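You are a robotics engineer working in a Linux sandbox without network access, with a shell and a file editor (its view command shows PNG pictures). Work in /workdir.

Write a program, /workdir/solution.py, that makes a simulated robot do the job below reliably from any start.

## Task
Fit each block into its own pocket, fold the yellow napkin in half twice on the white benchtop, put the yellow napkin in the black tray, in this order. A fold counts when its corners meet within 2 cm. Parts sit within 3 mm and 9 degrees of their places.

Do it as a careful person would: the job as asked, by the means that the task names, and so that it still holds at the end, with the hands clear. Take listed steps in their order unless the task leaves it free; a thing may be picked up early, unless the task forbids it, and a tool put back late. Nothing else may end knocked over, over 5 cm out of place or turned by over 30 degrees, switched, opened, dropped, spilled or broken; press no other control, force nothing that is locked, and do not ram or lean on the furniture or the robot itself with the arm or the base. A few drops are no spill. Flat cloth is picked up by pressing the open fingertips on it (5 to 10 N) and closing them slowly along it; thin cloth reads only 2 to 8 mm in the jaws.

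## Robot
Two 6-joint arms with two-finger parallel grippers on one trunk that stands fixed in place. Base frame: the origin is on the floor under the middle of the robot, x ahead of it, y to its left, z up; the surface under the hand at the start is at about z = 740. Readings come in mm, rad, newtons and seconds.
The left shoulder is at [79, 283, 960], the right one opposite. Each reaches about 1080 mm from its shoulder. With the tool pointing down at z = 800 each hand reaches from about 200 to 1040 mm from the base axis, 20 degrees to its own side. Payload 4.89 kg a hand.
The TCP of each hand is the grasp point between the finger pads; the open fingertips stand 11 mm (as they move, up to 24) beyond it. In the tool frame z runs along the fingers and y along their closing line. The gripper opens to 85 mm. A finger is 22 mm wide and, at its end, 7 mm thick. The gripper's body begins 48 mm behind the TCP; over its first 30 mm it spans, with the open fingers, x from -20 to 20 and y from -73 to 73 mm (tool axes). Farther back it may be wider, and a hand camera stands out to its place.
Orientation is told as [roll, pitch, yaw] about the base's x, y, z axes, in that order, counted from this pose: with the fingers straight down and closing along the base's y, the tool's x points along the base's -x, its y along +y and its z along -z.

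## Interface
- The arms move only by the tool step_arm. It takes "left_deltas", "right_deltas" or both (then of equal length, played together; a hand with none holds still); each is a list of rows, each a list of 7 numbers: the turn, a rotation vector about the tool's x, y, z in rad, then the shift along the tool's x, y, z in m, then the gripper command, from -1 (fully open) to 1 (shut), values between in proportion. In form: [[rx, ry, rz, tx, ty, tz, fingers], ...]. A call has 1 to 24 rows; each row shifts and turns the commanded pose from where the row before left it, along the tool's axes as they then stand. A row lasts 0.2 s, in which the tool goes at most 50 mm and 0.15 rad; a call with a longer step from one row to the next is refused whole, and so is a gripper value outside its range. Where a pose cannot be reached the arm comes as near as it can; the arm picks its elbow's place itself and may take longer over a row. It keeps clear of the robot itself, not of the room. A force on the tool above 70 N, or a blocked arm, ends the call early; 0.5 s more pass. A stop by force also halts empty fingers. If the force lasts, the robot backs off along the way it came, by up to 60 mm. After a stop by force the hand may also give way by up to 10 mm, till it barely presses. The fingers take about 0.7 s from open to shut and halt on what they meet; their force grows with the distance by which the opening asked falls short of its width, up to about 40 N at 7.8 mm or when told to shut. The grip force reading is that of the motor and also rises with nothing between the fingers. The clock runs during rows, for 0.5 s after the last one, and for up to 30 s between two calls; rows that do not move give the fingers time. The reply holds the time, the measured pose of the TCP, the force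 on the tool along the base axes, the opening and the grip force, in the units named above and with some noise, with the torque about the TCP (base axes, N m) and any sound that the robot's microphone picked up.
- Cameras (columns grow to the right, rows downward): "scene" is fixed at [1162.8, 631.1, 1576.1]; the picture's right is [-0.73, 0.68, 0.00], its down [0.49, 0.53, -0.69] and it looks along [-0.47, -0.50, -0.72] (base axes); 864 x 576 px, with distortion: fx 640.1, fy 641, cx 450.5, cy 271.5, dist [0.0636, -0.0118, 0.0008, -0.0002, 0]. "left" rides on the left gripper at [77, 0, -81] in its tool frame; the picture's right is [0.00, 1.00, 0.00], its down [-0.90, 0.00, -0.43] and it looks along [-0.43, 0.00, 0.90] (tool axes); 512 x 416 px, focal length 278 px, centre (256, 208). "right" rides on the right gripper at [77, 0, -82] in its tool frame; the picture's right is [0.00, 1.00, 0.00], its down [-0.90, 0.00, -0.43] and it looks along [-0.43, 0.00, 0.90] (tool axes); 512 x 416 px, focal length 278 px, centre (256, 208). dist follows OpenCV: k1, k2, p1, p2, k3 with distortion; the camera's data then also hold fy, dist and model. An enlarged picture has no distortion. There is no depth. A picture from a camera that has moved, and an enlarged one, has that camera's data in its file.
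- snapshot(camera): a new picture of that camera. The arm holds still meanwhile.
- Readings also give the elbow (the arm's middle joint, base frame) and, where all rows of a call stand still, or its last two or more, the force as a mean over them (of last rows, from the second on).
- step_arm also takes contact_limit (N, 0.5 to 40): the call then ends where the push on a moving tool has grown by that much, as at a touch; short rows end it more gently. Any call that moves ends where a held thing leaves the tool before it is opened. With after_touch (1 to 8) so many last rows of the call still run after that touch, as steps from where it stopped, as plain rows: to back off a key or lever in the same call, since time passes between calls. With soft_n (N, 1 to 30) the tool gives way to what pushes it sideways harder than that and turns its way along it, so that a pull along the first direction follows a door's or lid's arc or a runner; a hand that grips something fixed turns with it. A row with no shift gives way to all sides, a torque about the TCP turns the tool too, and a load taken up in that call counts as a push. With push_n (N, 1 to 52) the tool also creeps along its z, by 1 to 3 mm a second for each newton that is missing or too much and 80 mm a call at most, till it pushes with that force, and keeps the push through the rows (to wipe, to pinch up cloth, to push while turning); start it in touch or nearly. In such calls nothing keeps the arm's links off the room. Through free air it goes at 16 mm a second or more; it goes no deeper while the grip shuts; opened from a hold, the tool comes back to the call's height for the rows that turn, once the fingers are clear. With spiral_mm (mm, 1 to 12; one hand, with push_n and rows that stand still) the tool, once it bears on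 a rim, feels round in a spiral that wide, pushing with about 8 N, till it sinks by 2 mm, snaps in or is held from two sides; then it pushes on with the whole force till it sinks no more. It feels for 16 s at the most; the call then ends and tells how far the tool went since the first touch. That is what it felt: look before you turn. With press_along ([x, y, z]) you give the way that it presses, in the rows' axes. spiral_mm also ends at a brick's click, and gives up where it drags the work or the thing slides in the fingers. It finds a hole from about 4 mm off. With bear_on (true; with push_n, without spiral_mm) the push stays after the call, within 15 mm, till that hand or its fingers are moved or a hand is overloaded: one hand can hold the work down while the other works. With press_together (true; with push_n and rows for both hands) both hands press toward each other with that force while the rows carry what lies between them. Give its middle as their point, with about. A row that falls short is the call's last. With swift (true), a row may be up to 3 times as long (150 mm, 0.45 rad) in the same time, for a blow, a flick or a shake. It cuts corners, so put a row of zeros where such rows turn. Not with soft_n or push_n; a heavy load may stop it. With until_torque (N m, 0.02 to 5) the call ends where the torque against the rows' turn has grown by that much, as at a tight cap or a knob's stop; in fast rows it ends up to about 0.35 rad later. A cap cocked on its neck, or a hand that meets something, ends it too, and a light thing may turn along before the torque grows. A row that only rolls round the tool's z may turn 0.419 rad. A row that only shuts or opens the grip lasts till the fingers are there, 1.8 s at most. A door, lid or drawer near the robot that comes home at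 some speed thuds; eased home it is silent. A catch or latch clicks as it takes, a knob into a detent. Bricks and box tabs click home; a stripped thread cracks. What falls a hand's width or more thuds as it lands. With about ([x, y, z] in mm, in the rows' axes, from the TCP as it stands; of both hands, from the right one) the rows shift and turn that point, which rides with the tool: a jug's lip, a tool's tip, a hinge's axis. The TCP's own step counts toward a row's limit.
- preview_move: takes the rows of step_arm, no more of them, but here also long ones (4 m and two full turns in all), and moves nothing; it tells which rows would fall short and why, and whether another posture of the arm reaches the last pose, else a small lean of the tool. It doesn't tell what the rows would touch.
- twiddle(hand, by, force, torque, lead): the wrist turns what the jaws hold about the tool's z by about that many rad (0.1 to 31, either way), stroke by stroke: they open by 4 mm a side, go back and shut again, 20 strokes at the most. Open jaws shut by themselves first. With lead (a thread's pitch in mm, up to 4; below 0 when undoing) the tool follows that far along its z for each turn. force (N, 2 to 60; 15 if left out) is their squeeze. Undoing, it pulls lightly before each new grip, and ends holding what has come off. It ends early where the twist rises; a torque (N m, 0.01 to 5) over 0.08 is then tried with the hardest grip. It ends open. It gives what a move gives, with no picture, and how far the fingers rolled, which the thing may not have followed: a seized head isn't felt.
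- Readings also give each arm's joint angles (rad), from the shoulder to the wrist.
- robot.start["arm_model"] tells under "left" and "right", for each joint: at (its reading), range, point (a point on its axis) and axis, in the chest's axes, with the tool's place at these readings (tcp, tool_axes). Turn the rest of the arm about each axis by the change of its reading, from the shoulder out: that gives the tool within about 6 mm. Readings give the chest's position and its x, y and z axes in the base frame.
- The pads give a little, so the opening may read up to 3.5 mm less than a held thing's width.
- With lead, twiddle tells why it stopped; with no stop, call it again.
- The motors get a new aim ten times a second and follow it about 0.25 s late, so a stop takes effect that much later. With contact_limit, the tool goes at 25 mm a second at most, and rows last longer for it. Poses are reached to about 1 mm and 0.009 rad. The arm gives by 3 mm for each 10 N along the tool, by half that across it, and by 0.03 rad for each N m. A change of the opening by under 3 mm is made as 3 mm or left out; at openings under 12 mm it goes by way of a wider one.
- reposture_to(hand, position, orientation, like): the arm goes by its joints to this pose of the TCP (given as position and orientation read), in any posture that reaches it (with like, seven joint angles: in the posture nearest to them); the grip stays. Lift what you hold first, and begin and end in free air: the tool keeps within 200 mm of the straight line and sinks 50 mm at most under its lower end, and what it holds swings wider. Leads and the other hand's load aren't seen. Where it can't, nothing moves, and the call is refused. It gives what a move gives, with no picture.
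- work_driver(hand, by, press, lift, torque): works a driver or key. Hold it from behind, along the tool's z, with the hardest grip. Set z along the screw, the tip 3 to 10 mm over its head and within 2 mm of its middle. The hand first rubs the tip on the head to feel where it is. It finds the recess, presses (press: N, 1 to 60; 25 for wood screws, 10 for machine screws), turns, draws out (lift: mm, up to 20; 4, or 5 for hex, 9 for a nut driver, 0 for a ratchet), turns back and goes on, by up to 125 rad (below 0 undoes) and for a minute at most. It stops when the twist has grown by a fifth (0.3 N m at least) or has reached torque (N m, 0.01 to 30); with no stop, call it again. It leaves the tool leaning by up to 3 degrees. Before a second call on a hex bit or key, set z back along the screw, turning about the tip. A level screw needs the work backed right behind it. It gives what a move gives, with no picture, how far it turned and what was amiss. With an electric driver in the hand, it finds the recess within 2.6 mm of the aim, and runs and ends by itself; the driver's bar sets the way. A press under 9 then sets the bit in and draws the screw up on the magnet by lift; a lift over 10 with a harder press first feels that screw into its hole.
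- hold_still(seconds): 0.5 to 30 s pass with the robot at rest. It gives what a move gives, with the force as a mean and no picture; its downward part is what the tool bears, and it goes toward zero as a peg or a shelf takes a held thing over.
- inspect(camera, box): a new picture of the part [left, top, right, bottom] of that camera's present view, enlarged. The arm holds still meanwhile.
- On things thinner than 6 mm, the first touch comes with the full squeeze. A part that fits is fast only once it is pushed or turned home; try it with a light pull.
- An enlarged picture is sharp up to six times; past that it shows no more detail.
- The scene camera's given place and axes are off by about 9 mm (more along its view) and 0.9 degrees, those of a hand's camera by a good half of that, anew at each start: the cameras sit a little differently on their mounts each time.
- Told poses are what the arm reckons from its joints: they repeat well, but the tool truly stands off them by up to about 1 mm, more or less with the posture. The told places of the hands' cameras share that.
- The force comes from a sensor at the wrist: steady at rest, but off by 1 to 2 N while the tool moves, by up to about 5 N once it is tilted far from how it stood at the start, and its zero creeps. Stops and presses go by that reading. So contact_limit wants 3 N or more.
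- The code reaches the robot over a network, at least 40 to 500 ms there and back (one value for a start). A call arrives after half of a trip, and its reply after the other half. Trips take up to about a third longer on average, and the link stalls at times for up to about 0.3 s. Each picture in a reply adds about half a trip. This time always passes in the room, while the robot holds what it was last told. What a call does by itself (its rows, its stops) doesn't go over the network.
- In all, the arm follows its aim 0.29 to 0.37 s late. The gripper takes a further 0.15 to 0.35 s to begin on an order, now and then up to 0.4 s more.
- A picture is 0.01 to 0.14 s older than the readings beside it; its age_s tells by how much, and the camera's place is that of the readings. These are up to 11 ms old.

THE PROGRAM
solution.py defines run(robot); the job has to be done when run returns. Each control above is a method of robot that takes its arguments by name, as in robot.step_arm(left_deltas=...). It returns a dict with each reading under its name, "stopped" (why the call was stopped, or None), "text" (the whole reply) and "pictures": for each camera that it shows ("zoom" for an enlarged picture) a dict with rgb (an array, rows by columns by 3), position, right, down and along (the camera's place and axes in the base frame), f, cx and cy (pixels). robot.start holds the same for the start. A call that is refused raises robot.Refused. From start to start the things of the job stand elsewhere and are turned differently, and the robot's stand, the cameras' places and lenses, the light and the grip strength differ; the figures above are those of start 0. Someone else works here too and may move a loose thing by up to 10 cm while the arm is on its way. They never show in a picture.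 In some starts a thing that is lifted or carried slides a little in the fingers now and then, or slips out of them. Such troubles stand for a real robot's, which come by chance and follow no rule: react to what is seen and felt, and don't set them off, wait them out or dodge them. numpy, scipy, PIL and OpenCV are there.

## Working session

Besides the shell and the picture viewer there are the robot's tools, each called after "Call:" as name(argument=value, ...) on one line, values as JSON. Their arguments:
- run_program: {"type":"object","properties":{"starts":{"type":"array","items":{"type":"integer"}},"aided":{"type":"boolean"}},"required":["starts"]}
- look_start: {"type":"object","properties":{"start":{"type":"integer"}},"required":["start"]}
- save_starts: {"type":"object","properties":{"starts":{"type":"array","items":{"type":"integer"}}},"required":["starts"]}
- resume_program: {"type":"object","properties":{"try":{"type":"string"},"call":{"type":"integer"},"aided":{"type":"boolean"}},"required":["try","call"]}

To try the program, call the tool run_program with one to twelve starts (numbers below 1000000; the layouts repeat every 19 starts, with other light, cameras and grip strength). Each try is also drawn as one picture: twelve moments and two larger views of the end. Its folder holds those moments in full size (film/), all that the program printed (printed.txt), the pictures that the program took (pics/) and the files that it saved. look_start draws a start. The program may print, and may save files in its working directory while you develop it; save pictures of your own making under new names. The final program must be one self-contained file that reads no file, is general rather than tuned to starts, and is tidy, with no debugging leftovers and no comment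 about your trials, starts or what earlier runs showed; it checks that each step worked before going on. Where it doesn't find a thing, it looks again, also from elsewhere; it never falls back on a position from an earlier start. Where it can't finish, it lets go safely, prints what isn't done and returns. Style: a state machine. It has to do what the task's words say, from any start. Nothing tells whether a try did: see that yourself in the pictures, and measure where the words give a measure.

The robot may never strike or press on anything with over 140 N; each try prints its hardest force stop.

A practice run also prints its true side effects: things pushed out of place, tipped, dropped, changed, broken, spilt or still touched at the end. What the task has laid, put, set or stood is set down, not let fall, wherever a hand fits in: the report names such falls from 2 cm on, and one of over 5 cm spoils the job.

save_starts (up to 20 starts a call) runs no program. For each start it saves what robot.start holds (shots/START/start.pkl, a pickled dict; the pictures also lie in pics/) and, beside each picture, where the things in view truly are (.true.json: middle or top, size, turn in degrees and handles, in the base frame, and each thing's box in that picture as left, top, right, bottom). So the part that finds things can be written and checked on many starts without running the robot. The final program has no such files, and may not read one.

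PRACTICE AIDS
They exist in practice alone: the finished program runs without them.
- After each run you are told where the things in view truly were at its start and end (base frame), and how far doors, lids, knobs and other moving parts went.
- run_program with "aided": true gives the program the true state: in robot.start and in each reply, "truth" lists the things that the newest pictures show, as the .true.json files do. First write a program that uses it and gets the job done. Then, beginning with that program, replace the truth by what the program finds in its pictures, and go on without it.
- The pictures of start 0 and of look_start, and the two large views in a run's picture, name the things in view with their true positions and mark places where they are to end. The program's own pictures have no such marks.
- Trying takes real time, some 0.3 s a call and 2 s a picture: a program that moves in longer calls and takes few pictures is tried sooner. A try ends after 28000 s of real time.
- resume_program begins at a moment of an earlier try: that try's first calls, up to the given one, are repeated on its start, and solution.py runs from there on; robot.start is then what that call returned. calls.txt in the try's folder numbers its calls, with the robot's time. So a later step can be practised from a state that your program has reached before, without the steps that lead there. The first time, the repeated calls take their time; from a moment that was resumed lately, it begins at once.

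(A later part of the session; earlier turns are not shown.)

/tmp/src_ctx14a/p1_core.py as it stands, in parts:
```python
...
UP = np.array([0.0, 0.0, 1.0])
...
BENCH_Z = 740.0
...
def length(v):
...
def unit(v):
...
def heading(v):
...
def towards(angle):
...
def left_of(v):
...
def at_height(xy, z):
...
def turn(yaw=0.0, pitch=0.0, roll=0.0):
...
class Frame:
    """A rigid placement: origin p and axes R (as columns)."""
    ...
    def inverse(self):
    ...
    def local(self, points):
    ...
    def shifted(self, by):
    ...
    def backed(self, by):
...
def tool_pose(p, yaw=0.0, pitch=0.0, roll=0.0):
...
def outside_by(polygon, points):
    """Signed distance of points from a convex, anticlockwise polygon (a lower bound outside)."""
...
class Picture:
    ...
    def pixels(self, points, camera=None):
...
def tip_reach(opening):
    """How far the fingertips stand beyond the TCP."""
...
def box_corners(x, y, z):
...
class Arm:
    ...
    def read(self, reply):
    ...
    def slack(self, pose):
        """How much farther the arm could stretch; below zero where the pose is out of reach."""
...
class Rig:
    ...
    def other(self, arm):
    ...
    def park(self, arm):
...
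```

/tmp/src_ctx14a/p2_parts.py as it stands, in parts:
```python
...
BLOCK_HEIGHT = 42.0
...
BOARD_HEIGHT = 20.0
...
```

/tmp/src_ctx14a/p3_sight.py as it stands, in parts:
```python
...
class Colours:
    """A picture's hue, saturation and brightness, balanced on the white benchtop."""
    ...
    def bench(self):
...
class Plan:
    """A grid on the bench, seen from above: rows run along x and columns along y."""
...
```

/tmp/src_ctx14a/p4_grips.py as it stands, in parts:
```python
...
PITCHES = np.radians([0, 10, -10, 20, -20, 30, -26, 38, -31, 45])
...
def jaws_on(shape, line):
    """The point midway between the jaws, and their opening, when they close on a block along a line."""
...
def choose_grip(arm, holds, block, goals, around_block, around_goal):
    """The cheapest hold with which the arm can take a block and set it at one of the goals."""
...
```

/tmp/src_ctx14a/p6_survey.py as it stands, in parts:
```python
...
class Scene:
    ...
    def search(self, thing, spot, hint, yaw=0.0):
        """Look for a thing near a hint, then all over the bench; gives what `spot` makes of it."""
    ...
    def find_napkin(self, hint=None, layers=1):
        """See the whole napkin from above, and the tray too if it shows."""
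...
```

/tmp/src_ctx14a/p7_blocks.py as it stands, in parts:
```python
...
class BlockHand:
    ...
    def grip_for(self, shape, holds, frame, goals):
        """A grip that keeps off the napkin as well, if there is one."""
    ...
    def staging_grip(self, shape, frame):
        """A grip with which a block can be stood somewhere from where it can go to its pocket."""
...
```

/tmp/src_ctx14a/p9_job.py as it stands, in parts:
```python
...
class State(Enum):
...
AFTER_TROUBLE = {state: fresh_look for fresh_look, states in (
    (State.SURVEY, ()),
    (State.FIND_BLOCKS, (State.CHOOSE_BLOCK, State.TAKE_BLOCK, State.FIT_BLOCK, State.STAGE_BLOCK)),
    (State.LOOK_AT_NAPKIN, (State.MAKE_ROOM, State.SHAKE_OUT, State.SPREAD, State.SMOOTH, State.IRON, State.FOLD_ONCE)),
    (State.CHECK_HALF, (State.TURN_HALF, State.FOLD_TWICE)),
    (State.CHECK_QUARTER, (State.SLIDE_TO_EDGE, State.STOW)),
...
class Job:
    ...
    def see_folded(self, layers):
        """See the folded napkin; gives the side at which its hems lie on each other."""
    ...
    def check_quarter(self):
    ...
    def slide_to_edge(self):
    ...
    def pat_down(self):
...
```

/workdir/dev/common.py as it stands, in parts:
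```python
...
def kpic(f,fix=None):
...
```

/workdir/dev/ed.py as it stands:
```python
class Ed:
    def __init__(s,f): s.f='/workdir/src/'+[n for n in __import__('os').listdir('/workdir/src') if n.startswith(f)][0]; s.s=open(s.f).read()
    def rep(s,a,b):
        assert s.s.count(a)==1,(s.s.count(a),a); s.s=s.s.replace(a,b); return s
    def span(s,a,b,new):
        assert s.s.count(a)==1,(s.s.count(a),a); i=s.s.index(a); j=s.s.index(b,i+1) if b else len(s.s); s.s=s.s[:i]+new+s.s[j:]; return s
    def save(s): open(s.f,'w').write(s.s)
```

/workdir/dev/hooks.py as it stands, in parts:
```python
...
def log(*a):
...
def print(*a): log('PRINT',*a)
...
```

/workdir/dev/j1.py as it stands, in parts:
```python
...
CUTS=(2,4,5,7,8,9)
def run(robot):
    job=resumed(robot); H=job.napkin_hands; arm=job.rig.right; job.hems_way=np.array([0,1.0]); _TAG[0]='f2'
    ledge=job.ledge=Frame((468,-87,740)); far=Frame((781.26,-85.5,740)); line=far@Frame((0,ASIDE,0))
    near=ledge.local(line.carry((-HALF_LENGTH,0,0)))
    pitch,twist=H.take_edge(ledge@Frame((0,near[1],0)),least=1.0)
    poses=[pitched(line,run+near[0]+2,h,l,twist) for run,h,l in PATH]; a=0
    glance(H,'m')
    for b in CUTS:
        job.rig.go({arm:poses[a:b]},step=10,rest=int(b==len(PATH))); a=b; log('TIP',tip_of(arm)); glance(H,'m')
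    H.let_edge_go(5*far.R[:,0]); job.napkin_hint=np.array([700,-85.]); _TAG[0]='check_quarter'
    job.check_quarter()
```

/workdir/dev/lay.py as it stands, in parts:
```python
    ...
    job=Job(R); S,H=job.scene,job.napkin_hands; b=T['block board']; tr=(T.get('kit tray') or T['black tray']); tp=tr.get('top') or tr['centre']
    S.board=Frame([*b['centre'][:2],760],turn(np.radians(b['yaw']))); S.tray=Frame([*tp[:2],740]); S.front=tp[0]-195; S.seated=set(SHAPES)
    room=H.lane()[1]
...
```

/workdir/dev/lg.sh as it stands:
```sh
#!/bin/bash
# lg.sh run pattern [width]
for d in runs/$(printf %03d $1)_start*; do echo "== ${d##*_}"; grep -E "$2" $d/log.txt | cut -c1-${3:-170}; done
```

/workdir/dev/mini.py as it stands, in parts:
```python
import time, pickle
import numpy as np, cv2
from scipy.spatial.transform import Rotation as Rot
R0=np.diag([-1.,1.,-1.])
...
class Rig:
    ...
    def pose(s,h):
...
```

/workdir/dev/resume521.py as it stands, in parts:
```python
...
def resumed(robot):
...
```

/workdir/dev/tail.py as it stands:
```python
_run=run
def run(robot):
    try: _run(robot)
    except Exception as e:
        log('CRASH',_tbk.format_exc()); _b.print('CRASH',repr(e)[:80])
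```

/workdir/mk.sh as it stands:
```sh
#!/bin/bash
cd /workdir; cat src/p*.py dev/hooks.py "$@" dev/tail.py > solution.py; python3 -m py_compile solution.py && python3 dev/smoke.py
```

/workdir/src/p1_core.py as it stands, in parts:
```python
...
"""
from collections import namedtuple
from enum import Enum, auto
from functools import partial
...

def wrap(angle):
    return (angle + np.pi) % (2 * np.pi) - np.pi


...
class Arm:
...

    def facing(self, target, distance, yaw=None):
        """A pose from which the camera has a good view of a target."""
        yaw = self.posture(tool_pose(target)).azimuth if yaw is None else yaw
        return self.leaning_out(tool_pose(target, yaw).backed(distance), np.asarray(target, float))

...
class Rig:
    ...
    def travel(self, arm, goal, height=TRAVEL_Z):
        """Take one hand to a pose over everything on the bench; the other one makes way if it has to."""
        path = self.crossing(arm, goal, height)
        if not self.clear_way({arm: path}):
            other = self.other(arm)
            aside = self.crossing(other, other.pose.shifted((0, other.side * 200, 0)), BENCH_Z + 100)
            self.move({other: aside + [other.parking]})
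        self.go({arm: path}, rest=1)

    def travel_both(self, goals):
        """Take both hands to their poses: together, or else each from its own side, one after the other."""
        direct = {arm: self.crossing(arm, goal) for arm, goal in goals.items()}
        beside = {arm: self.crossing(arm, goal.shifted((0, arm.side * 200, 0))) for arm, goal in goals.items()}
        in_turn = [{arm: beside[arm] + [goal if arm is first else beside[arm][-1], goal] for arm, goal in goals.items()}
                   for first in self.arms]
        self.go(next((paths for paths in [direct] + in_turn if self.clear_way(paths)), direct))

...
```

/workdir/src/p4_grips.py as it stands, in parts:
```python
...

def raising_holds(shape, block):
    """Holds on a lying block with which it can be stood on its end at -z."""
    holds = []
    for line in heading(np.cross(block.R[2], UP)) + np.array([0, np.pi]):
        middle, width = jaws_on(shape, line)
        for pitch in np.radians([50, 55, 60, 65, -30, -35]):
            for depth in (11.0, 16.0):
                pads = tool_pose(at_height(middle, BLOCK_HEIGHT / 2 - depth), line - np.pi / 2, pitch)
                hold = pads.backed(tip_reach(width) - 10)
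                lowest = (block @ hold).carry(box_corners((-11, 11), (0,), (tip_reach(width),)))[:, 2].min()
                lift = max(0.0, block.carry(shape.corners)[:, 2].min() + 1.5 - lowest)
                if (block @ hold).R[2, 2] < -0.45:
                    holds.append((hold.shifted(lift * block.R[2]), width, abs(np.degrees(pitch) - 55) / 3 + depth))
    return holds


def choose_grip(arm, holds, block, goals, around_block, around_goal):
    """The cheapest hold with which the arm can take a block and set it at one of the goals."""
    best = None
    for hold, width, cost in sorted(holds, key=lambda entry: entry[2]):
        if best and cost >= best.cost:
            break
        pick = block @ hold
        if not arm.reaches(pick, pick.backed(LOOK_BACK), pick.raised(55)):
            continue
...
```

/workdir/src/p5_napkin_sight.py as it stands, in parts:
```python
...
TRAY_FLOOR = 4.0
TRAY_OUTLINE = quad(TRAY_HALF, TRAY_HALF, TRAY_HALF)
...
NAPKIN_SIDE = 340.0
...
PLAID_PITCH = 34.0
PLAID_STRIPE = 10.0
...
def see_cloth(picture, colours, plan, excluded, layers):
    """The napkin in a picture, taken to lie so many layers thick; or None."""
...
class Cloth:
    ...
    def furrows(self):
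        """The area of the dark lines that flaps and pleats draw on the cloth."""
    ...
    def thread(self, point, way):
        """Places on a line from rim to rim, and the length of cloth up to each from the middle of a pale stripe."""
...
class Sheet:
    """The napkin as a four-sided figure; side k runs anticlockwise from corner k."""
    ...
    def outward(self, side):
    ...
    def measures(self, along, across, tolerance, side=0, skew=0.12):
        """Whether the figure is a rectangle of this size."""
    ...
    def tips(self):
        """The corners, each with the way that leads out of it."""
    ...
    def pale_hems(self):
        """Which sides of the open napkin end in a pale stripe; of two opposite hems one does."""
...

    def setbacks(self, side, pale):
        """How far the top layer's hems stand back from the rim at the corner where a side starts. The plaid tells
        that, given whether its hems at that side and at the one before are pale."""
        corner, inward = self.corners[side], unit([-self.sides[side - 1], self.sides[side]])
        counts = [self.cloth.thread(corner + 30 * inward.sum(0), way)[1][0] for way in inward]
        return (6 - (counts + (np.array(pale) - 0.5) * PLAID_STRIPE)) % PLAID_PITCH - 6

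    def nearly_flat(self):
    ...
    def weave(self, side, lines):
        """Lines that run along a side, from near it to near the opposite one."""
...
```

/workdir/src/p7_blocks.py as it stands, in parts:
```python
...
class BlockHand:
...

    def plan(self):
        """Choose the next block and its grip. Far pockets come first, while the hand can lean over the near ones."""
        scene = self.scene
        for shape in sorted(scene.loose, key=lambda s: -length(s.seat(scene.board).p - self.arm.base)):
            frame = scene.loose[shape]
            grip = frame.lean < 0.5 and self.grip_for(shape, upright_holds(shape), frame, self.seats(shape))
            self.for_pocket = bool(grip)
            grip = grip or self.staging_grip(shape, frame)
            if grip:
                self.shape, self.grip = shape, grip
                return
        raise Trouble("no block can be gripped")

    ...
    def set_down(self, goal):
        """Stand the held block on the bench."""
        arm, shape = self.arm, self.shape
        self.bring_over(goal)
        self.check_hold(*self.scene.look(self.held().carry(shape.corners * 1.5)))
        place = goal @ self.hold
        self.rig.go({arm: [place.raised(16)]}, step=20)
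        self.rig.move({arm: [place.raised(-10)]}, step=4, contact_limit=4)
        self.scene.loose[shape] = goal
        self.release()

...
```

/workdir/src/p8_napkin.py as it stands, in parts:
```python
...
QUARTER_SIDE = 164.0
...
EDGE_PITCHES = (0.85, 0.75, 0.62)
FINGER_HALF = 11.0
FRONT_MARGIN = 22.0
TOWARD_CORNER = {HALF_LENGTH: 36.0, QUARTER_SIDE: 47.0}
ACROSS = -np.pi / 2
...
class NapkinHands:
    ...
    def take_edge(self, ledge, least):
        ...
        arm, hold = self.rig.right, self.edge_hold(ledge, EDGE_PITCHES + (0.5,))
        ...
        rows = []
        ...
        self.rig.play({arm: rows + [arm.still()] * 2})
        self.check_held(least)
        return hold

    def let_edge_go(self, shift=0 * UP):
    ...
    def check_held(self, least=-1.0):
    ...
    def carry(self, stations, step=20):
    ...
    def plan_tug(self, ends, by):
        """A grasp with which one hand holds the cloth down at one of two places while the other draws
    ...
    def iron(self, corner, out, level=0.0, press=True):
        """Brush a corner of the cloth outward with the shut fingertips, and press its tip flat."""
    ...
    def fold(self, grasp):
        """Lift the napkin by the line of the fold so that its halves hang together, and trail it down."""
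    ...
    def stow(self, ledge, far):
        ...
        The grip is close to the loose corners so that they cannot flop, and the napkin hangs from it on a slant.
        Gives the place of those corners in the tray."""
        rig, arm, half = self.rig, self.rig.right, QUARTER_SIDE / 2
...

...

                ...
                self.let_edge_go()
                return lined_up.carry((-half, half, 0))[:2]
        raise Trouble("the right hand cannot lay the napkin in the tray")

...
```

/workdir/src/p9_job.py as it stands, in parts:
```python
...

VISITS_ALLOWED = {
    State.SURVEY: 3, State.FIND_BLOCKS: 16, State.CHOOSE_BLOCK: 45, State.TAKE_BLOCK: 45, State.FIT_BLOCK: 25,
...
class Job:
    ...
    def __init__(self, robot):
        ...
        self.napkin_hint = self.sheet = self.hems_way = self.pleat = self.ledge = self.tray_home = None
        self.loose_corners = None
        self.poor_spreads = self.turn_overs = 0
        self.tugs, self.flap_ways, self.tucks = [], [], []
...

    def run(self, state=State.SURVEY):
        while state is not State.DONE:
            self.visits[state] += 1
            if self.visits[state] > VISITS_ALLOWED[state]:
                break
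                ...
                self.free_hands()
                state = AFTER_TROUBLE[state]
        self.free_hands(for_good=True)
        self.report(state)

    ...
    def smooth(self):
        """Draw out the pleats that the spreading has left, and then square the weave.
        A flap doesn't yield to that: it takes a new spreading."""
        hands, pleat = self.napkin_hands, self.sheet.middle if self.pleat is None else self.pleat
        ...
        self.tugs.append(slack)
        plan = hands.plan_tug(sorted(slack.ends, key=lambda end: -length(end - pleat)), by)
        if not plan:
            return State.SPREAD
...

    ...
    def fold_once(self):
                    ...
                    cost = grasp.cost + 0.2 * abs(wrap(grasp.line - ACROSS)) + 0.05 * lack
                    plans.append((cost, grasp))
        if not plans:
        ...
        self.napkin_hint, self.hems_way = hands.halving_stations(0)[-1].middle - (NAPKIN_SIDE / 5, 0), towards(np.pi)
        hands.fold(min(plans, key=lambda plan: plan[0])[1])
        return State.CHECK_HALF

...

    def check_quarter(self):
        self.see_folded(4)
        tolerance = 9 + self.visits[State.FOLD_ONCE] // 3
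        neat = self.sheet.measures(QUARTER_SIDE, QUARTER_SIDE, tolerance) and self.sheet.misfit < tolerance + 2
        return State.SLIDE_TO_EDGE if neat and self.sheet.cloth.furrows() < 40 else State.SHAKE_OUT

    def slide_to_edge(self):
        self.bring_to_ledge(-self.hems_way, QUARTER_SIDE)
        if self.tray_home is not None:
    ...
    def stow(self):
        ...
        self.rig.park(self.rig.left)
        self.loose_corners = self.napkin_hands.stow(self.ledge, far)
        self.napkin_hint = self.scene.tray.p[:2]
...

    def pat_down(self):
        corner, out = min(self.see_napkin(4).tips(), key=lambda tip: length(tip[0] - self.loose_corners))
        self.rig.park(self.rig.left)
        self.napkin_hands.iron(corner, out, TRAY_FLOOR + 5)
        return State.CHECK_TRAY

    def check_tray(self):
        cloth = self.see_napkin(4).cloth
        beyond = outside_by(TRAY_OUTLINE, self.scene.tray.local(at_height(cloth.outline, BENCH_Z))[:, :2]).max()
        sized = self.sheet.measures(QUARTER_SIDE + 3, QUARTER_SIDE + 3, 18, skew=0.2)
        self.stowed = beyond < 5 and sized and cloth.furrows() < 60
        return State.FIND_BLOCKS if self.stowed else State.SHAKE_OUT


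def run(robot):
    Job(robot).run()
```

```bash
cd /workdir && cp -r src /tmp/src_ctx15a && cat > /tmp/e1.py <<'EOF'
exec(open('dev/ed.py').read())
e=Ed('p1')
e.rep('''"""
from collections''','''"""
import time
from collections''')
e.rep('''def wrap(angle):''','''class Bunched(Trouble):
    """The folded napkin no longer lies in smooth layers."""


def wrap(angle):''')
e.rep('''    def facing(self, target''','''    def swung_out(self, pose):
        """The pose, swung about the shoulder by a hand's breadth of arc to the arm's own side."""
        angle = self.side * 200 / length((pose.p - self.base)[:2])
        return Frame(self.base, turn(angle)) @ pose.shifted(-self.base)

    def facing(self, target''')
e.rep("swung about the shoulder by a hand's breadth of arc to the arm's own side","swung about the shoulder to the arm's own side, out of the other hand's way")
e.rep("other.pose.shifted((0, other.side * 200, 0)), BENCH_Z + 100)","other.swung_out(other.pose), BENCH_Z + 100)")
e.rep("goal.shifted((0, arm.side * 200, 0)))","arm.swung_out(goal))")
e.save()

e=Ed('p4')
e.span('def raising_holds(shape, block):','def choose_grip(','''def floor_under(shape, block):
    """The height of the bench or the board under a block."""
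    return min(block.carry(shape.corners)[:, 2].min(), BENCH_Z + BOARD_HEIGHT)


def level_line(block):
    """The level closing line across a lying block, in the block's frame."""
    return heading(np.cross(block.R[2], UP))


def is_wedge(shape, block):
    """Whether a block lies on the floor with steeply sloping sides, from which the jaws would slip."""
    widest = block.carry(at_height(jaws_on(shape, level_line(block))[0], 0))
    return block.lean > 0.5 and len(shape.section) <= 4 and widest[2] < floor_under(shape, block) + 3


def end_holds(shape, block):
    """Holds on the two ends of a lying block."""
    holds = []
    for quarters, pitch in product((1, -1), PITCHES[:7]):
        tip = at_height(block.p, floor_under(shape, block) + 3 + 11 * abs(np.sin(pitch)))
        pick = tool_pose(tip, heading(block.R[:, 2]) + quarters * np.pi / 2, pitch).backed(tip_reach(BLOCK_HEIGHT))
        holds.append((block.inverse() @ pick, BLOCK_HEIGHT, np.degrees(abs(pitch))))
    return holds


def raising_holds(shape, block):
    """Holds on a lying block with which it can be stood on its end at -z."""
    holds = []
    for line in level_line(block) + np.array([0, np.pi]):
        middle, width = jaws_on(shape, line)
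        for pitch in np.radians([50, 55, 60, 65, -30, -35]):
            for depth in (11.0, 16.0):
                pads = tool_pose(at_height(middle, BLOCK_HEIGHT / 2 - depth), line - np.pi / 2, pitch)
                hold = pads.backed(tip_reach(width) - 10)
                lowest = (block @ hold).carry(box_corners((-11, 11), (0,), (tip_reach(width),)))[:, 2].min()
                lift = max(0.0, floor_under(shape, block) + 1.5 - lowest)
                if (block @ hold).R[2, 2] < -0.45:
                    holds.append((hold.shifted(lift * block.R[2]), width, abs(np.degrees(pitch) - 55) / 3 + depth))
    return holds


''')
e.save()

e=Ed('p7')
e.rep('''    def plan(self):''','''    def perching_grip(self, shape, frame):
        """A grip with which a wedge can be laid on a narrower block that is seated, where the jaws get at its edges."""
        perches = []
        for support in self.scene.seated:
            seat = support.seat(self.scene.board)
            for line, _ in support.lines:
                middle, width = jaws_on(support, line)
                place = seat.carry(at_height(middle, BLOCK_HEIGHT / 2 + frame.p[2] - floor_under(shape, frame)))
                yaw = seat.yaw + line + np.pi / 2 - heading(frame.R[:, 2])
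                perches.append((width, Frame(place, turn(yaw) @ frame.R)))
        for width, perch in sorted(perches, key=lambda entry: entry[0]):
            grip = width < 29 and self.grip_for(shape, end_holds(shape, frame), frame, [perch])
            if grip and self.staging_grip(shape, perch):
                return grip
        return None

    def plan(self):''')
e.rep("grip = grip or self.staging_grip(shape, frame)","grip = grip or (self.perching_grip if is_wedge(shape, frame) else self.staging_grip)(shape, frame)")
e.rep('"""Stand the held block on the bench."""','"""Set the held block down at a goal that is not its pocket."""')
e.save()

e=Ed('p8')
e.rep('''        self.check_held(least)
        return hold
''','''        if arm.opening > SMOOTH_LAYERS:
            raise Bunched(f"the jaws read {arm.opening:.1f} mm on the folded napkin's edge")
        self.check_held(least)
        return hold
''')
e.rep("FINGER_HALF = 11.0\n","FINGER_HALF = 11.0\nSMOOTH_LAYERS = 7.5\n")
e.rep("Gives the place of those corners in the tray.","Gives the way that those hems face in the tray.")
e.rep("return lined_up.carry((-half, half, 0))[:2]","return -lined_up.R[:2, 0]")
e.save()

e=Ed('p5')
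e.rep('''    def setbacks(self, side, pale):
        """How far the top layer's hems stand back from the rim at the corner where a side starts. The plaid tells
        that, given whether its hems at that side and at the one before are pale."""''','''    def setback(self, side, pale):
        """How far the top layer's corner stands back from the rim at the corner where a side starts. The plaid
        tells that, given whether its hems at that side and at the one before are pale."""''')
e.rep("        return (6 - (counts + (np.array(pale) - 0.5) * PLAID_STRIPE)) % PLAID_PITCH - 6\n",
"        return length(np.maximum((6 - counts_from(counts, pale)) % PLAID_PITCH - 6, 0))\n".replace("counts_from(counts, pale)","np.array(counts) - (pale - 0.5) * PLAID_STRIPE"))
e.save()

e=Ed('p9')
e.rep('''VISITS_ALLOWED = {''','''SECONDS_ALLOWED = 24000.0
VISITS_ALLOWED = {''')
e.rep("        self.loose_corners = None\n","        self.pale_on_top = None\n")
e.rep('''        while state is not State.DONE:
            self.visits[state] += 1
            if self.visits[state] > VISITS_ALLOWED[state]:''','''        deadline = time.monotonic() + SECONDS_ALLOWED
        while state is not State.DONE:
            self.visits[state] += 1
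            if self.visits[state] > VISITS_ALLOWED[state] or time.monotonic() > deadline:''')
e.rep("                state = AFTER_TROUBLE[state]\n","                state = State.SHAKE_OUT if isinstance(trouble, Bunched) else AFTER_TROUBLE[state]\n")
e.rep('''        A flap doesn't yield to that: it takes a new spreading."""''','''        A flap doesn't yield to that, and cloth that is missing along the hands' line is one:
        it takes a new spreading."""''')
e.rep('''        plan = hands.plan_tug(sorted(slack.ends, key=lambda end: -length(end - pleat)), by)
''','''        flap = slack.amount > 55 and abs(slack.way @ towards(ACROSS)) > 0.9
        plan = not flap and hands.plan_tug(sorted(slack.ends, key=lambda end: -length(end - pleat)), by)
''')
e.rep("plans.append((cost, grasp))","plans.append((cost, grasp, side if on_top else side + 2))")
e.rep('''        hands.fold(min(plans, key=lambda plan: plan[0])[1])
''','''        _, grasp, right_side = min(plans, key=lambda plan: plan[0])
        self.pale_on_top = np.roll(sheet.pale_hems(), -right_side)[[1, 0]]
        hands.fold(grasp)
''')
e.span('    def check_quarter(self):','    def slide_to_edge(','''    def check_quarter(self):
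        hems, sheet = self.see_folded(4), self.sheet
        tolerance = 9 + self.visits[State.FOLD_ONCE] // 3
        neat = sheet.measures(QUARTER_SIDE, QUARTER_SIDE, tolerance) and sheet.misfit < tolerance + 2
        met = neat and sheet.cloth.furrows() < 40 and sheet.setback(hems, self.pale_on_top) < tolerance + 9
        return State.SLIDE_TO_EDGE if met else State.SHAKE_OUT

''')
e.rep("self.loose_corners = self.napkin_hands.stow","self.hems_way = self.napkin_hands.stow")
e.span('    def pat_down(self):','def run(robot)','''    def pat_down(self):
        hems = self.see_folded(4)
        self.rig.park(self.rig.left)
        self.napkin_hands.iron(*self.sheet.tips()[hems], TRAY_FLOOR + 5)
        return State.CHECK_TRAY

    def check_tray(self):
        hems, sheet = self.see_folded(4), self.sheet
        beyond = outside_by(TRAY_OUTLINE, self.scene.tray.local(at_height(sheet.cloth.outline, BENCH_Z))[:, :2]).max()
        sized = sheet.measures(QUARTER_SIDE + 3, QUARTER_SIDE + 3, 30, skew=0.3)
        smooth = 0.2 < sheet.cloth.area / NAPKIN_SIDE ** 2 < 0.26 and sheet.cloth.furrows() < 60
        met = sheet.setback(hems, self.pale_on_top) < 14 + self.visits[State.STOW]
        self.stowed = beyond < 5 and sized and smooth and met
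        return State.FIND_BLOCKS if self.stowed else State.SHAKE_OUT


''')
e.save()
EOF
python3 /tmp/e1.py && grep -n "setback" -A5 src/p5*.py | head -20; awk 'length>120{print FILENAME": "FNR}' src/p*.py; cat dev/common.py | head -40; grep -E "CHECK tray|GAPS check_tray|CLOTH" runs/091_start*/log.txt | grep -B2 "CHECK tray" | cut -c1-190
```

```text
312:    def setback(self, side, pale):
313-        """How far the top layer's corner stands back from the rim at the corner where a side starts. The plaid
314-        tells that, given whether its hems at that side and at the one before are pale."""
315-        corner, inward = self.corners[side], unit([-self.sides[side - 1], self.sides[side]])
316-        counts = [self.cloth.thread(corner + 30 * inward.sum(0), way)[1][0] for way in inward]
317-        return length(np.maximum((6 - np.array(counts) - (pale - 0.5) * PLAID_STRIPE) % PLAID_PITCH - 6, 0))
import json,pickle,glob,sys,os,time
for _f in sorted(glob.glob('/workdir/src/p*.py')): exec(compile(open(_f).read(),_f,'exec'))
def start(i):
    T={}
    for c in ['left','right','scene']:
        for t in json.load(open(f'/workdir/shots/{i}/pics/000_{c}.true.json'))['things']: T[t['name']]=t
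    return pickle.load(open(f'/workdir/shots/{i}/start.pkl','rb')),T
def tblock(sh,t):
    R=turn(np.radians(t['yaw'])); c=(sh.section.max(0)+sh.section.min(0))/2
    return Frame(np.array(t['centre'])-R@at_height(c,0),R)
def tboard(t): return Frame(at_height(t['centre'],760),turn(np.radians(t['yaw'])))
_S0=start(0)[0]
def kpic(f,fix=None):
    k=pickle.load(open(f,'rb')); d=k['data']; d['rgb']=cv2.imdecode(d['rgb'],1); k['T']={t['name']:t for t in k['truth'] or []}
    if k['camera']=='scene': return Picture(d),k
    arm=Arm(k['camera'],_S0); arm.read(k['reply']); arm.mount=Frame(*k['mount'][arm.name]); arm.fix=fix or Frame(*k['fix'][arm.name])
    p=Picture(d,arm.fix); p.tool=p.told@arm.mount.inverse(); p.hand=arm.hand_mask(p); k['arm']=arm
    return p,k
def sheet(ims,cols,out='/workdir/v/a.png',w=512):
    h=int(w*ims[0].shape[0]/ims[0].shape[1])
    ims=[cv2.resize(np.ascontiguousarray(i[...,::-1]),(w,h),interpolation=cv2.INTER_AREA) for i in ims]
    while len(ims)%cols: ims.append(ims[0]*0)
    cv2.imwrite(out,np.vstack([np.hstack(ims[i:i+cols]) for i in range(0,len(ims),cols)]))
def text(im,s,y=16): cv2.putText(im,s,(4,y),0,.5,(0,255,0),1); return im
runs/091_start134/log.txt:[636 1309s/2360] CLOTH area 0.24 sides [172, 172, 159, 159] misfit 5 hems [(172, 2), (162, 2), (135, 1), (80, 1)]
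runs/091_start134/log.txt:[636 1309s/2360] GAPS check_tray [3, 4, 12, 5, 10, 13] MAX 14 [[1, -3, 1], [4, 2, 1], [2, -9, 9]]
runs/091_start134/log.txt:[637 1309s/2361] CHECK tray FIND_BLOCKS 14 fur 0
--
runs/091_start135/log.txt:[429 814s/1306] CLOTH area 0.22 sides [166, 170, 150, 164] misfit 22 hems [(170, 2), (160, 2), (130, 1), (95, 1)]
runs/091_start135/log.txt:[429 814s/1306] GAPS check_tray [3, 4, 8, 5, 11, 7] MAX 11 [[3, 1, 0], [1, -3, 3], [-5, -7, 2]]
runs/091_start135/log.txt:[430 814s/1308] CHECK tray FIND_BLOCKS 11 fur 0
--
runs/091_start136/log.txt:[384 803s/1209] CLOTH area 0.29 sides [167, 215, 210, 183] misfit 41 hems [(130, 1), (125, 1), (122, 1), (80, 0)]
runs/091_start136/log.txt:[384 803s/1209] GAPS check_tray [1, 50, 111, 50, 112, 142] MAX 142 
runs/091_start136/log.txt:[385 803s/1210] CHECK tray SHAKE_OUT 142 fur 130
--
runs/091_start138/log.txt:[995 1988s/3718] CLOTH area 0.24 sides [168, 165, 168, 170] misfit 5 hems [(160, 2), (155, 2), (152, 1), (152, 2)]
runs/091_start138/log.txt:[995 1988s/3718] GAPS check_tray [12, 11, 5, 13, 8, 7] MAX 13 [[12, -1, -2], [5, 10, -4], [5, 3, -1]]
runs/091_start138/log.txt:[996 1988s/3719] CHECK tray FIND_BLOCKS 13 fur 0
--
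runs/091_start139/log.txt:[688 1391s/2525] CLOTH area 0.23 sides [173, 172, 147, 159] misfit 9 hems [(172, 2), (95, 1), (85, 1)]
runs/091_start139/log.txt:[688 1391s/2525] GAPS check_tray [18, 16, 52, 21, 35, 56] MAX 56 [[18, -5, -2], [8, 14, 0], [44, -29, 2]]
runs/091_start139/log.txt:[689 1391s/2526] CHECK tray SHAKE_OUT 56 fur 0
--
runs/091_start140/log.txt:[403 767s/1196] CLOTH area 0.18 sides [191, 175, 63, 205] misfit 18 hems [(172, 2), (155, 2), (55, 1)]
runs/091_start140/log.txt:[403 767s/1196] GAPS check_tray [2, 18, 71, 17, 71, 70] MAX 71 [[-1, -1, 2], [-13, -13, 0], [40, -59, -1]]
runs/091_start140/log.txt:[404 767s/1197] CHECK tray SHAKE_OUT 71 fur 0
--
runs/091_start143/log.txt:[697 1582s/2662] CLOTH area 0.25 sides [171, 165, 169, 177] misfit 11 hems [(155, 1), (145, 1), (115, 1), (102, 1)]
runs/091_start143/log.txt:[697 1582s/2662] GAPS check_tray [28, 7, 8, 25, 21, 6] MAX 29 [[-17, -22, 8], [-7, 0, 0], [-6, -6, 0]]
runs/091_start143/log.txt:[698 1582s/2663] CHECK tray FIND_BLOCKS 29 fur 0
--
runs/091_start145/log.txt:[466 889s/1360] CLOTH area 0.22 sides [176, 174, 141, 157] misfit 19 hems [(175, 2), (170, 2), (97, 0), (85, 1)]
runs/091_start145/log.txt:[466 889s/1360] GAPS check_tray [2, 5, 12, 4, 14, 15] MAX 15 [[1, 2, 0], [-2, 5, 1], [-3, -7, 10]]
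runs/091_start145/log.txt:[467 889s/1361] CHECK tray SHAKE_OUT 15 fur 0
--
runs/091_start145/log.txt:[1008 2081s/3579] CLOTH area 0.24 sides [164, 171, 165, 161] misfit 6 hems [(165, 2), (165, 2), (85, 1), (82, 1)]
runs/091_start145/log.txt:[1008 2081s/3579] GAPS check_tray [4, 6, 6, 3, 2, 3] MAX 6 [[-3, -3, 0], [-4, -4, -3], [-5, -4, 0]]
runs/091_start145/log.txt:[1009 2081s/3580] CHECK tray FIND_BLOCKS 6 fur 0
--
runs/091_start149/log.txt:[541 1141s/1885] CLOTH area 0.23 sides [166, 174, 156, 155] misfit 7 hems [(165, 2), (122, 1), (120, 1), (70, 1)]
runs/091_start149/log.txt:[541 1141s/1885] GAPS check_tray [17, 10, 44, 6, 44, 44] MAX 45 [[10, 13, -5], [6, 9, -1], [38, -22, -4]]
runs/091_start149/log.txt:[542 1141s/1886] CHECK tray FIND_BLOCKS 45 fur 0
--
runs/091_start149/log.txt:[794 1748s/3097] CLOTH area 0.23 sides [183, 175, 154, 144] misfit 9 hems [(170, 2), (167, 2), (82, 1)]
runs/091_start149/log.txt:[794 1748s/3097] GAPS check_tray [19, 10, 6, 23, 12, 12] MAX 23 [[-7, -17, 5], [4, 3, 9], [-1, -6, 2]]
runs/091_start149/log.txt:[795 1748s/3098] CHECK tray SHAKE_OUT 23 fur 0
```

```bash
cd /workdir && cat > dev/sb2.py <<'EOF'
exec(open('dev/common.py').read())
import re
def sheet_at(d,n,layers,R):
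    p,k=kpic(d+'/k/%03d.pkl'%n); mid=np.array(k['T']['yellow napkin']['centre'])[:2]
    c=see_cloth(p,Colours(p,k['tint']),Plan(mid-R,mid+R,1.25),np.zeros(p.hand.shape,bool),layers)
    return Sheet(c),np.array(k['T']['yellow napkin']['own_corners'])
for d in sorted(glob.glob('runs/091_start*')):
    last=None; st=None; pale=None
    for l in open(d+'/log.txt'):
        m=re.match(r'\[(\d+) \S+ (\w+) (.*)',l)
        if not m: continue
        n,kind,rest=int(m.group(1)),m.group(2),m.group(3)
        if kind=='STATE': st=rest.split()[0]
        if kind=='CLOTH': last=n
        if kind=='PINCH' and st=='fold_once':
            pr=np.array(eval(re.search(r"\('r', (\[[^\]]*\])",rest).group(1))); s,_=sheet_at(d,last,1,260)
            r=int(length(s.corners+s.sides/2-pr).argmin()); pale=np.roll(s.pale_hems(),-r)[[1,0]]
        if kind=='GAPS' and rest.startswith(('check_q','check_t')):
            s,O=sheet_at(d,n,4,150); side=int(length(s.corners-np.median(O[:,:2],0)).argmin()); u,v=s.outward(side),s.outward(side-1)
            P=np.c_[O[:,:2]@u,O[:,:2]@v]; P=P.max(0)-P
            print(d[14:],rest[6],re.search(r'MAX (\d+)',rest).group(1),np.int32(pale),'setback %.0f'%s.setback(side,pale),'other %.0f'%s.setback(side,~pale),'true',[(*np.int32(np.round(P[i])).tolist(),int(O[i,2]-740)) for i in np.argsort(-O[:,2]).tolist()])
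EOF
python3 dev/sb2.py; python3 dev/mkres.py 91 146 122; cat runs/091_start146/calls.txt | sed -n 112,128p | cut -c1-150; dev/lg.sh 091 'GRIP|PRINT|FOUND' | grep -A30 146 | head -40 | cut -c1-170
```

```text
134 q 14 [1 0] setback 11 other 13 true [(7, 11, 10), (0, 7, 2), (5, 0, 2), (4, 4, 1)]
134 t 14 [1 0] setback 12 other 11 true [(1, 11, 14), (1, 5, 6), (4, 0, 6), (0, 2, 5)]
135 q 11 [1 0] setback 10 other 9 true [(0, 10, 6), (5, 5, 3), (5, 1, 2), (2, 0, 1)]
135 t 11 [1 0] setback 7 other 10 true [(6, 4, 11), (0, 8, 10), (8, 0, 8), (5, 1, 8)]
136 q 45 [0 0] setback 0 other 32 true [(0, 1, 15), (0, 0, 2), (34, 27, 2), (2, 3, 1)]
136 t 142 [0 0] setback 27 other 17 true [(0, 0, 9), (46, 18, 6), (46, 19, 5), (52, 129, 4)]
138 q 21 [0 1] setback 4 other 29 true [(5, 0, 9), (0, 9, 7), (7, 21, 5), (4, 8, 1)]
138 t 13 [0 1] setback 4 other 27 true [(1, 0, 9), (4, 5, 8), (0, 12, 7), (11, 5, 5)]
139 q 50 [1 1] setback 1 other 15 true [(6, 0, 5), (22, 6, 3), (0, 5, 3), (42, 34, 2)]
139 t 56 [1 1] setback 13 other 25 true [(42, 42, 8), (0, 14, 6), (9, 0, 6), (18, 19, 4)]
140 q 7 [1 0] setback 24 other 25 true [(0, 3, 3), (7, 1, 2), (6, 0, 1), (1, 3, 1)]
140 t 71 [1 0] setback 9 other 5 true [(14, 1, 7), (15, 0, 5), (0, 15, 5), (43, 53, 4)]
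141 q 88 [1 0] setback 36 other 18 true [(51, 76, 4), (5, 0, 1), (3, 1, 1), (0, 6, 1)]
143 q 21 [1 0] setback 14 other 11 true [(6, 19, 10), (11, 0, 2), (0, 9, 2), (3, 3, 1)]
143 t 29 [1 0] setback 16 other 10 true [(0, 23, 13), (18, 0, 5), (11, 0, 5), (12, 6, 5)]
145 q 20 [1 0] setback 5 other 9 true [(4, 15, 16), (0, 0, 3), (0, 8, 2), (0, 8, 1)]
145 t 15 [1 0] setback 10 other 10 true [(0, 12, 15), (2, 0, 6), (5, 3, 5), (4, 5, 5)]
145 q 7 [0 1] setback 3 other 26 true [(1, 2, 6), (0, 3, 6), (5, 0, 5), (0, 3, 1)]
145 t 6 [0 1] setback 5 other 29 true [(5, 0, 8), (2, 3, 8), (0, 4, 8), (1, 4, 5)]
149 q 53 [1 1] setback 1 other 15 true [(6, 9, 8), (4, 0, 7), (47, 26, 3), (0, 1, 1)]
149 t 45 [1 1] setback 7 other 19 true [(0, 13, 10), (7, 4, 9), (34, 36, 6), (12, 0, 5)]
149 q 19 [1 0] setback 13 other 10 true [(12, 0, 5), (0, 15, 3), (5, 10, 1), (1, 11, 1)]
149 t 23 [1 0] setback 17 other 13 true [(15, 0, 14), (0, 19, 10), (8, 8, 7), (10, 3, 5)]
[714.0, 231.0, 63.0] [570.0, -335.0] [570.0, -335.0, 744.0]
112 177.3 s step_arm
113 177.5 s inspect
114 178.8 s step_arm
115 181.0 s step_arm
116 181.2 s inspect
117 183.1 s step_arm
118 184.9 s step_arm
119 185.1 s inspect
120 187.5 s step_arm
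121 191.1 s step_arm
122 191.2 s snapshot
123 194.0 s step_arm
124 194.2 s inspect
125 197.6 s step_arm
126 197.8 s inspect
127 200.9 s step_arm
128 201.1 s snapshotdev/lg.sh: line 3: printf: 091: invalid octal number
grep: runs/000_start*/log.txt: No such file or directory
```

```bash
cd /workdir && cat > /tmp/t.py <<'EOF'
exec(open('dev/sb2.py').read().split('for d in')[0])
d='runs/091_start140'
for l in open(d+'/log.txt'):
    m=re.match(r'\[(\d+) .*GAPS check_q',l)
    if m:
        n=int(m.group(1)); s,O=sheet_at(d,n,4,150); side=int(length(s.corners-np.median(O[:,:2],0)).argmin())
        corner, inward = s.corners[side], unit([-s.sides[side - 1], s.sides[side]])
        for off in (20,30,45,60): print(off,[s.cloth.thread(corner + off * inward.sum(0), way)[1][0] for way in inward])
        p,k=kpic(d+'/k/%03d.pkl'%n); im=p.rgb.copy()
        for o in O: cv2.circle(im,tuple(np.int32(p.pixels(o))),2,(255,0,0),-1)
        cv2.imwrite('v/a.png',cv2.resize(im[...,::-1],None,fx=1.5,fy=1.5))
EOF
python3 /tmp/t.py; grep -E 'GRIP|PRINT|FOUND' runs/091_start146/log.txt | head -20 | cut -c1-170
```

```text
20 [np.float64(5.607516783068691), np.float64(5.113345394916078)]
30 [np.float64(4.828247539861988), np.float64(4.364404202411448)]
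45 [np.float64(4.310327662390914), np.float64(4.811912255835244)]
60 [np.float64(5.2390909283629705), np.float64(4.522528419150894)]
[35 56s/51] FOUND 0 {'roun': 1.1, 'oval': 1.4, 'half': 1.6, 'tria': 1.3, 'squa': 1.3, 'hexa': 1.3, 'pent': 1.9, 'trap': 1.6, 'oblo': 0.5}
[35 56s/51] GRIP trapezoid pocket w 22.0 cost 3.31 [0.0, -0.0, 0.0]
[50 80s/75] GRIP oval pocket w 24.0 cost 6.33 [0.0, -0.0, 0.0]
[65 102s/97] GRIP pentagonal pocket w 32.56 cost 0.9 [0.0, -0.0, 0.0]
[80 125s/120] GRIP half-round pocket w 20.0 cost 11.72 [180.0, -0.0, 0.0]
[96 151s/150] GRIP oblong pocket w 18.0 cost 2.52 [180.0, -0.0, 0.0]
[111 174s/176] GRIP triangular pocket w 31.5 cost 3.67 [-120.0, -0.0, 0.0]
[120 188s/190] PRINT FIT_BLOCK: the left hand ended 192 mm short (stopped in row 7 (left hand): the held thing left the tool; the commanded pose is now the measured one)
[128 201s/206] FOUND 5 {'roun': 0.7, 'tria': 8.6, 'squa': 1.0, 'hexa': 1.0}
[128 201s/206] GRIP triangular STAGE w 36.37 cost 24.68 [-30.0, 60.0, 0.0]
[134 213s/219] PRINT TAKE_BLOCK: the jaws read 30 mm on the triangular block
[146 237s/242] FOUND 5 {'roun': 0.6, 'tria': 8.0, 'squa': 0.9, 'hexa': 1.0}
[146 237s/242] GRIP triangular STAGE w 36.37 cost 24.66 [-30.0, 60.0, 0.0]
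[152 248s/251] PRINT TAKE_BLOCK: the jaws read 30 mm on the triangular block
[164 272s/271] FOUND 5 {'roun': 0.8, 'tria': 9.0, 'squa': 1.0, 'hexa': 1.1}
[164 272s/271] GRIP triangular STAGE w 36.37 cost 24.68 [-30.0, 60.0, 0.0]
[170 283s/281] PRINT TAKE_BLOCK: the jaws read 30 mm on the triangular block
[182 307s/302] FOUND 5 {'roun': 0.9, 'tria': 8.2, 'squa': 1.1, 'hexa': 1.1}
[182 307s/302] GRIP triangular STAGE w 36.37 cost 24.68 [-30.0, 60.0, 0.0]
[188 319s/313] PRINT TAKE_BLOCK: the jaws read 30 mm on the triangular block
```

View /workdir/v/a.png

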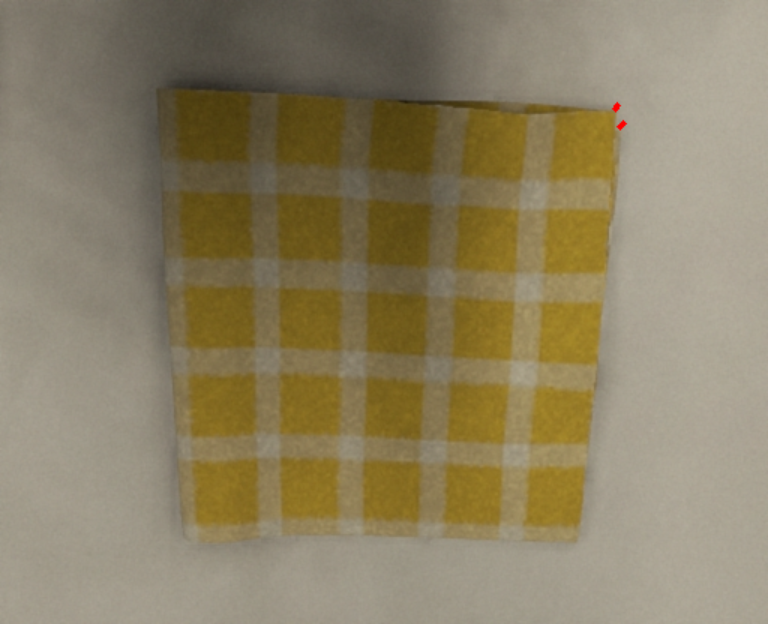

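```bash
cd /workdir && cat > /tmp/t.py <<'EOF'
exec(open('dev/sb2.py').read().split('for d in')[0])
for d in sorted(glob.glob('runs/091_start*')):
    last=None; st=None
    for l in open(d+'/log.txt'):
        m=re.match(r'\[(\d+) \S+ (\w+) (.*)',l)
        if not m: continue
        n,kind,rest=int(m.group(1)),m.group(2),m.group(3)
        if kind=='STATE': st=rest.split()[0]
        if kind=='CLOTH': last=n
        if kind=='PINCH' and st=='fold_once':
            pr=np.array(eval(re.search(r"\('r', (\[[^\]]*\])",rest).group(1))); s,_=sheet_at(d,last,1,260)
            r=int(length(s.corners+s.sides/2-pr).argmin())
            runs = np.linspace(0.1, 0.9, 60)[:, None]
            bands = [corner + runs * side + 6 * left_of(unit(side)) for corner, side in zip(s.corners, s.sides)]
            shades = s.cloth.plan.read(s.cloth.yellow, np.array(bands)).mean(1)
            print(d[14:],last,np.roll(shades,-r).round(2),np.int32(np.roll(length(s.sides),-r)),[np.int32(np.round(s.weave(r+k+1,5).lacks[:,0])).tolist() for k in range(4)])
            if '140' in d:
                p,k=kpic(d+'/k/%03d.pkl'%last); cv2.imwrite('v/a.png',cv2.resize(p.rgb[...,::-1],None,fx=1.5,fy=1.5))
EOF
python3 /tmp/t.py
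sed -i 's/S.seated=set(SHAPES)/S.seated=set()/' dev/res_146.py; cat > dev/j2.py <<'EOF'
def run(robot):
    job=resumed(robot); job.scene.find_napkin()
    VISITS_ALLOWED[State.LOOK_AT_NAPKIN]=0; VISITS_ALLOWED[State.FIND_BLOCKS]=3
    job.run(State.FIND_BLOCKS)
EOF
./mk.sh dev/res_146.py dev/j2.py | tail -3
```

```text
134 509 [0.45 0.15 0.16 0.45] [331 330 328 328] [[3, 3, -1, 1, 2], [1, 3, 4, 4, 3], [5, 4, 3, 3, 2], [1, 1, 1, 2, 2]]
135 326 [0.44 0.15 0.16 0.45] [332 330 329 332] [[3, 0, 1, 0, 0], [1, 3, 2, 4, 3], [3, 5, 5, 5, 2], [1, 2, 2, 2, 2]]
135 683 [0.15 0.45 0.48 0.16] [329 334 330 329] [[2, 3, 1, -1, 2], [3, 3, 3, 4, 1], [4, 3, 1, 1, 0], [1, 0, 1, 2, 3]]
135 809 [0.15 0.16 0.46 0.16] [281 350 411 335] [[1, 2, 2, -4, 10], [1, 1, 2, 2, 1], [0, 1, 0, 0, 1], [1, 2, 4, -2, 3]]
136 277 [0.44 0.46 0.17 0.16] [327 326 333 332] [[2, 4, 3, 2, 1], [3, 2, 2, 2, 3], [0, 3, 3, 3, 3], [2, 3, 3, 2, 1]]
136 834 [0.17 0.21 0.13 0.48] [327 365 323 359] [[2, 4, 3, 2, 4], [21, 7, 7, 7, 1], [3, 2, 5, 4, 1], [3, 2, 1, 2, 18]]
138 790 [0.16 0.46 0.5  0.15] [328 326 323 335] [[4, 5, 5, 2, 2], [4, 3, 2, 2, 1], [1, 4, 4, 3, 3], [4, 6, 5, 7, 3]]
139 588 [0.23 0.   0.3  0.  ] [653 397 523 208] [[18, 2, -7, -6, 5], [6, 7, 4, 7, 5], [-5, 13, -5, -1, -1], [16, 10, 6, 3, 1]]
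140 295 [0.36 0.   0.08 0.14] [369 373 369 373] [[-1, 1, 3, 4, 2], [-1, 3, 2, 4, 1], [3, 5, 1, 2, 23], [1, 2, 1, 2, 5]]
141 671 [0.46 0.3  0.1  0.42] [129 440 390 389] [[8, 7, 8, 7, -6], [2, 2, 4, 1, 13], [1, 1, 2, 1, 6], [2, 2, 2, 3, 14]]
143 319 [0.15 0.12 0.   0.02] [ 387 1045  779  356] [[3, 2, 3, 1, 12], [5, -2, 0, -5, -3], [13, 5, 5, 4, 3], [7, -3, -6, 14, 5]]
143 574 [0.4  0.01 0.17 0.18] [390 318 403 336] [[3, 5, 4, 1, 3], [1, 1, 2, 3, 4], [2, 2, 1, 4, 11], [1, 19, 20, 11, 1]]
145 365 [0.39 0.16 0.15 0.48] [324 326 327 332] [[16, 5, 3, 2, 2], [2, 4, 5, 4, 10], [2, 3, 1, 1, 0], [1, 1, 1, 1, 1]]
145 907 [0.16 0.45 0.49 0.16] [326 329 332 331] [[5, 4, 3, 2, -1], [2, 2, 1, 3, 1], [2, 2, 1, 2, 2], [4, 3, 4, 3, 2]]
149 444 [0.14 0.15 0.45 0.46] [333 328 330 330] [[2, -1, 3, 4, 2], [3, 4, 2, 2, 1], [3, 3, 3, 3, 1], [2, 1, 1, 2, 2]]
149 699 [0.43 0.14 0.15 0.46] [331 331 333 330] [[2, 3, 3, 5, 3], [3, 2, 0, 2, 2], [3, 4, 2, 1, 1], [2, 2, 0, 1, 2]]
AttributeError: 'Robot' object has no attribute 'preview_move'
```

View /workdir/v/a.png

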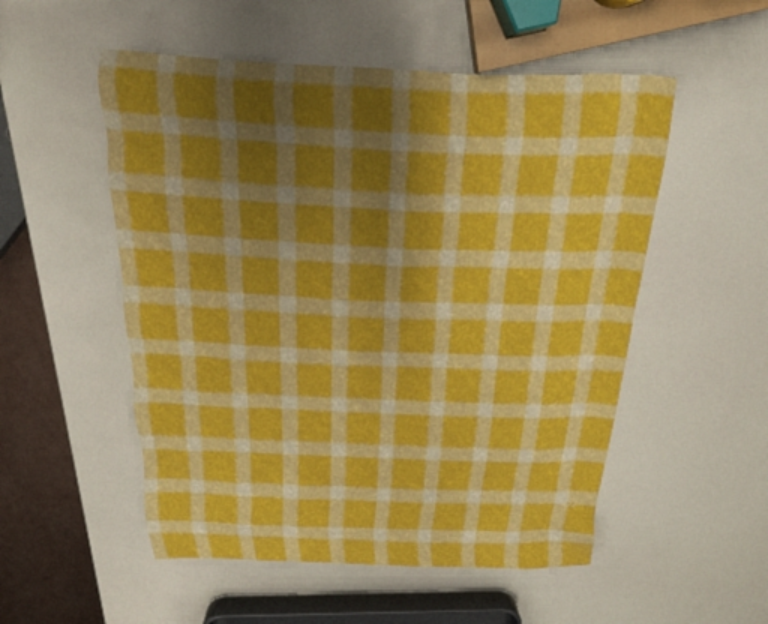

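Call:
resume_program(try="091_start146", call=122, aided=true)

```text
start 146: the program ran to its end; ended at 358 s after 112 calls; force stops 0; side effects: none; picture: runs/094_start146/film.png
truly, at the start (base frame, mm): block board middle [714.0, 231.0, 750.0], turned 63.0 degrees; square block middle [428.0, 175.0, 761.0], turned 120.0 degrees; round block middle [495.0, 193.0, 761.0], turned 71.0 degrees; hexagonal block middle [515.0, 343.0, 761.0], turned -43.0 degrees; triangular block middle [568.0, 551.0, 761.0], turned 123.0 degrees; oblong block middle [461.0, 64.0, 761.0], turned -141.0 degrees; half-round block middle [735.0, 468.0, 761.0], turned -95.0 degrees; pentagonal block middle [760.0, 406.0, 761.0], turned -66.0 degrees; oval block middle [544.0, 406.0, 761.0], turned -179.0 degrees; trapezoid block middle [498.0, 131.0, 761.0], turned 22.0 degrees; yellow napkin middle [577.0, -39.0, 759.0], its own corners [[571.0, 53.0, 741.0], [516.0, -38.0, 741.0], [626.0, -182.0, 741.0], [634.0, 47.0, 741.0]], 29% lying open; white benchtop top [725.0, 0.0, 740.0], turned -90.0 degrees; kit tray top [570.0, -335.0, 744.0], turned -90.0 degrees; black tray middle [570.0, -335.0, 755.0], turned -90.0 degrees
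truly, at the end (base frame, mm): block board middle [714.0, 231.0, 750.0], turned 63.0 degrees; square block middle [639.0, 206.0, 768.0], turned 153.0 degrees; round block middle [664.0, 256.0, 768.0], turned 68.0 degrees; hexagonal block middle [690.0, 306.0, 768.0], turned -56.0 degrees; triangular block middle [684.0, 183.0, 768.0], turned -116.0 degrees; oblong block middle [714.0, 230.0, 768.0], turned -116.0 degrees; half-round block middle [739.0, 282.0, 768.0], turned 64.0 degrees; pentagonal block middle [741.0, 157.0, 768.0], turned -81.0 degrees; oval block middle [765.0, 206.0, 768.0], turned -116.0 degrees; trapezoid block middle [790.0, 256.0, 768.0], turned 64.0 degrees; yellow napkin middle [577.0, -39.0, 759.0], its own corners [[571.0, 53.0, 741.0], [516.0, -38.0, 741.0], [626.0, -182.0, 741.0], [634.0, 47.0, 741.0]], 29% lying open; white benchtop top [725.0, 0.0, 740.0], turned -90.0 degrees; kit tray top [570.0, -335.0, 744.0], turned -90.0 degrees; black tray middle [570.0, -335.0, 755.0], turned -90.0 degrees
```

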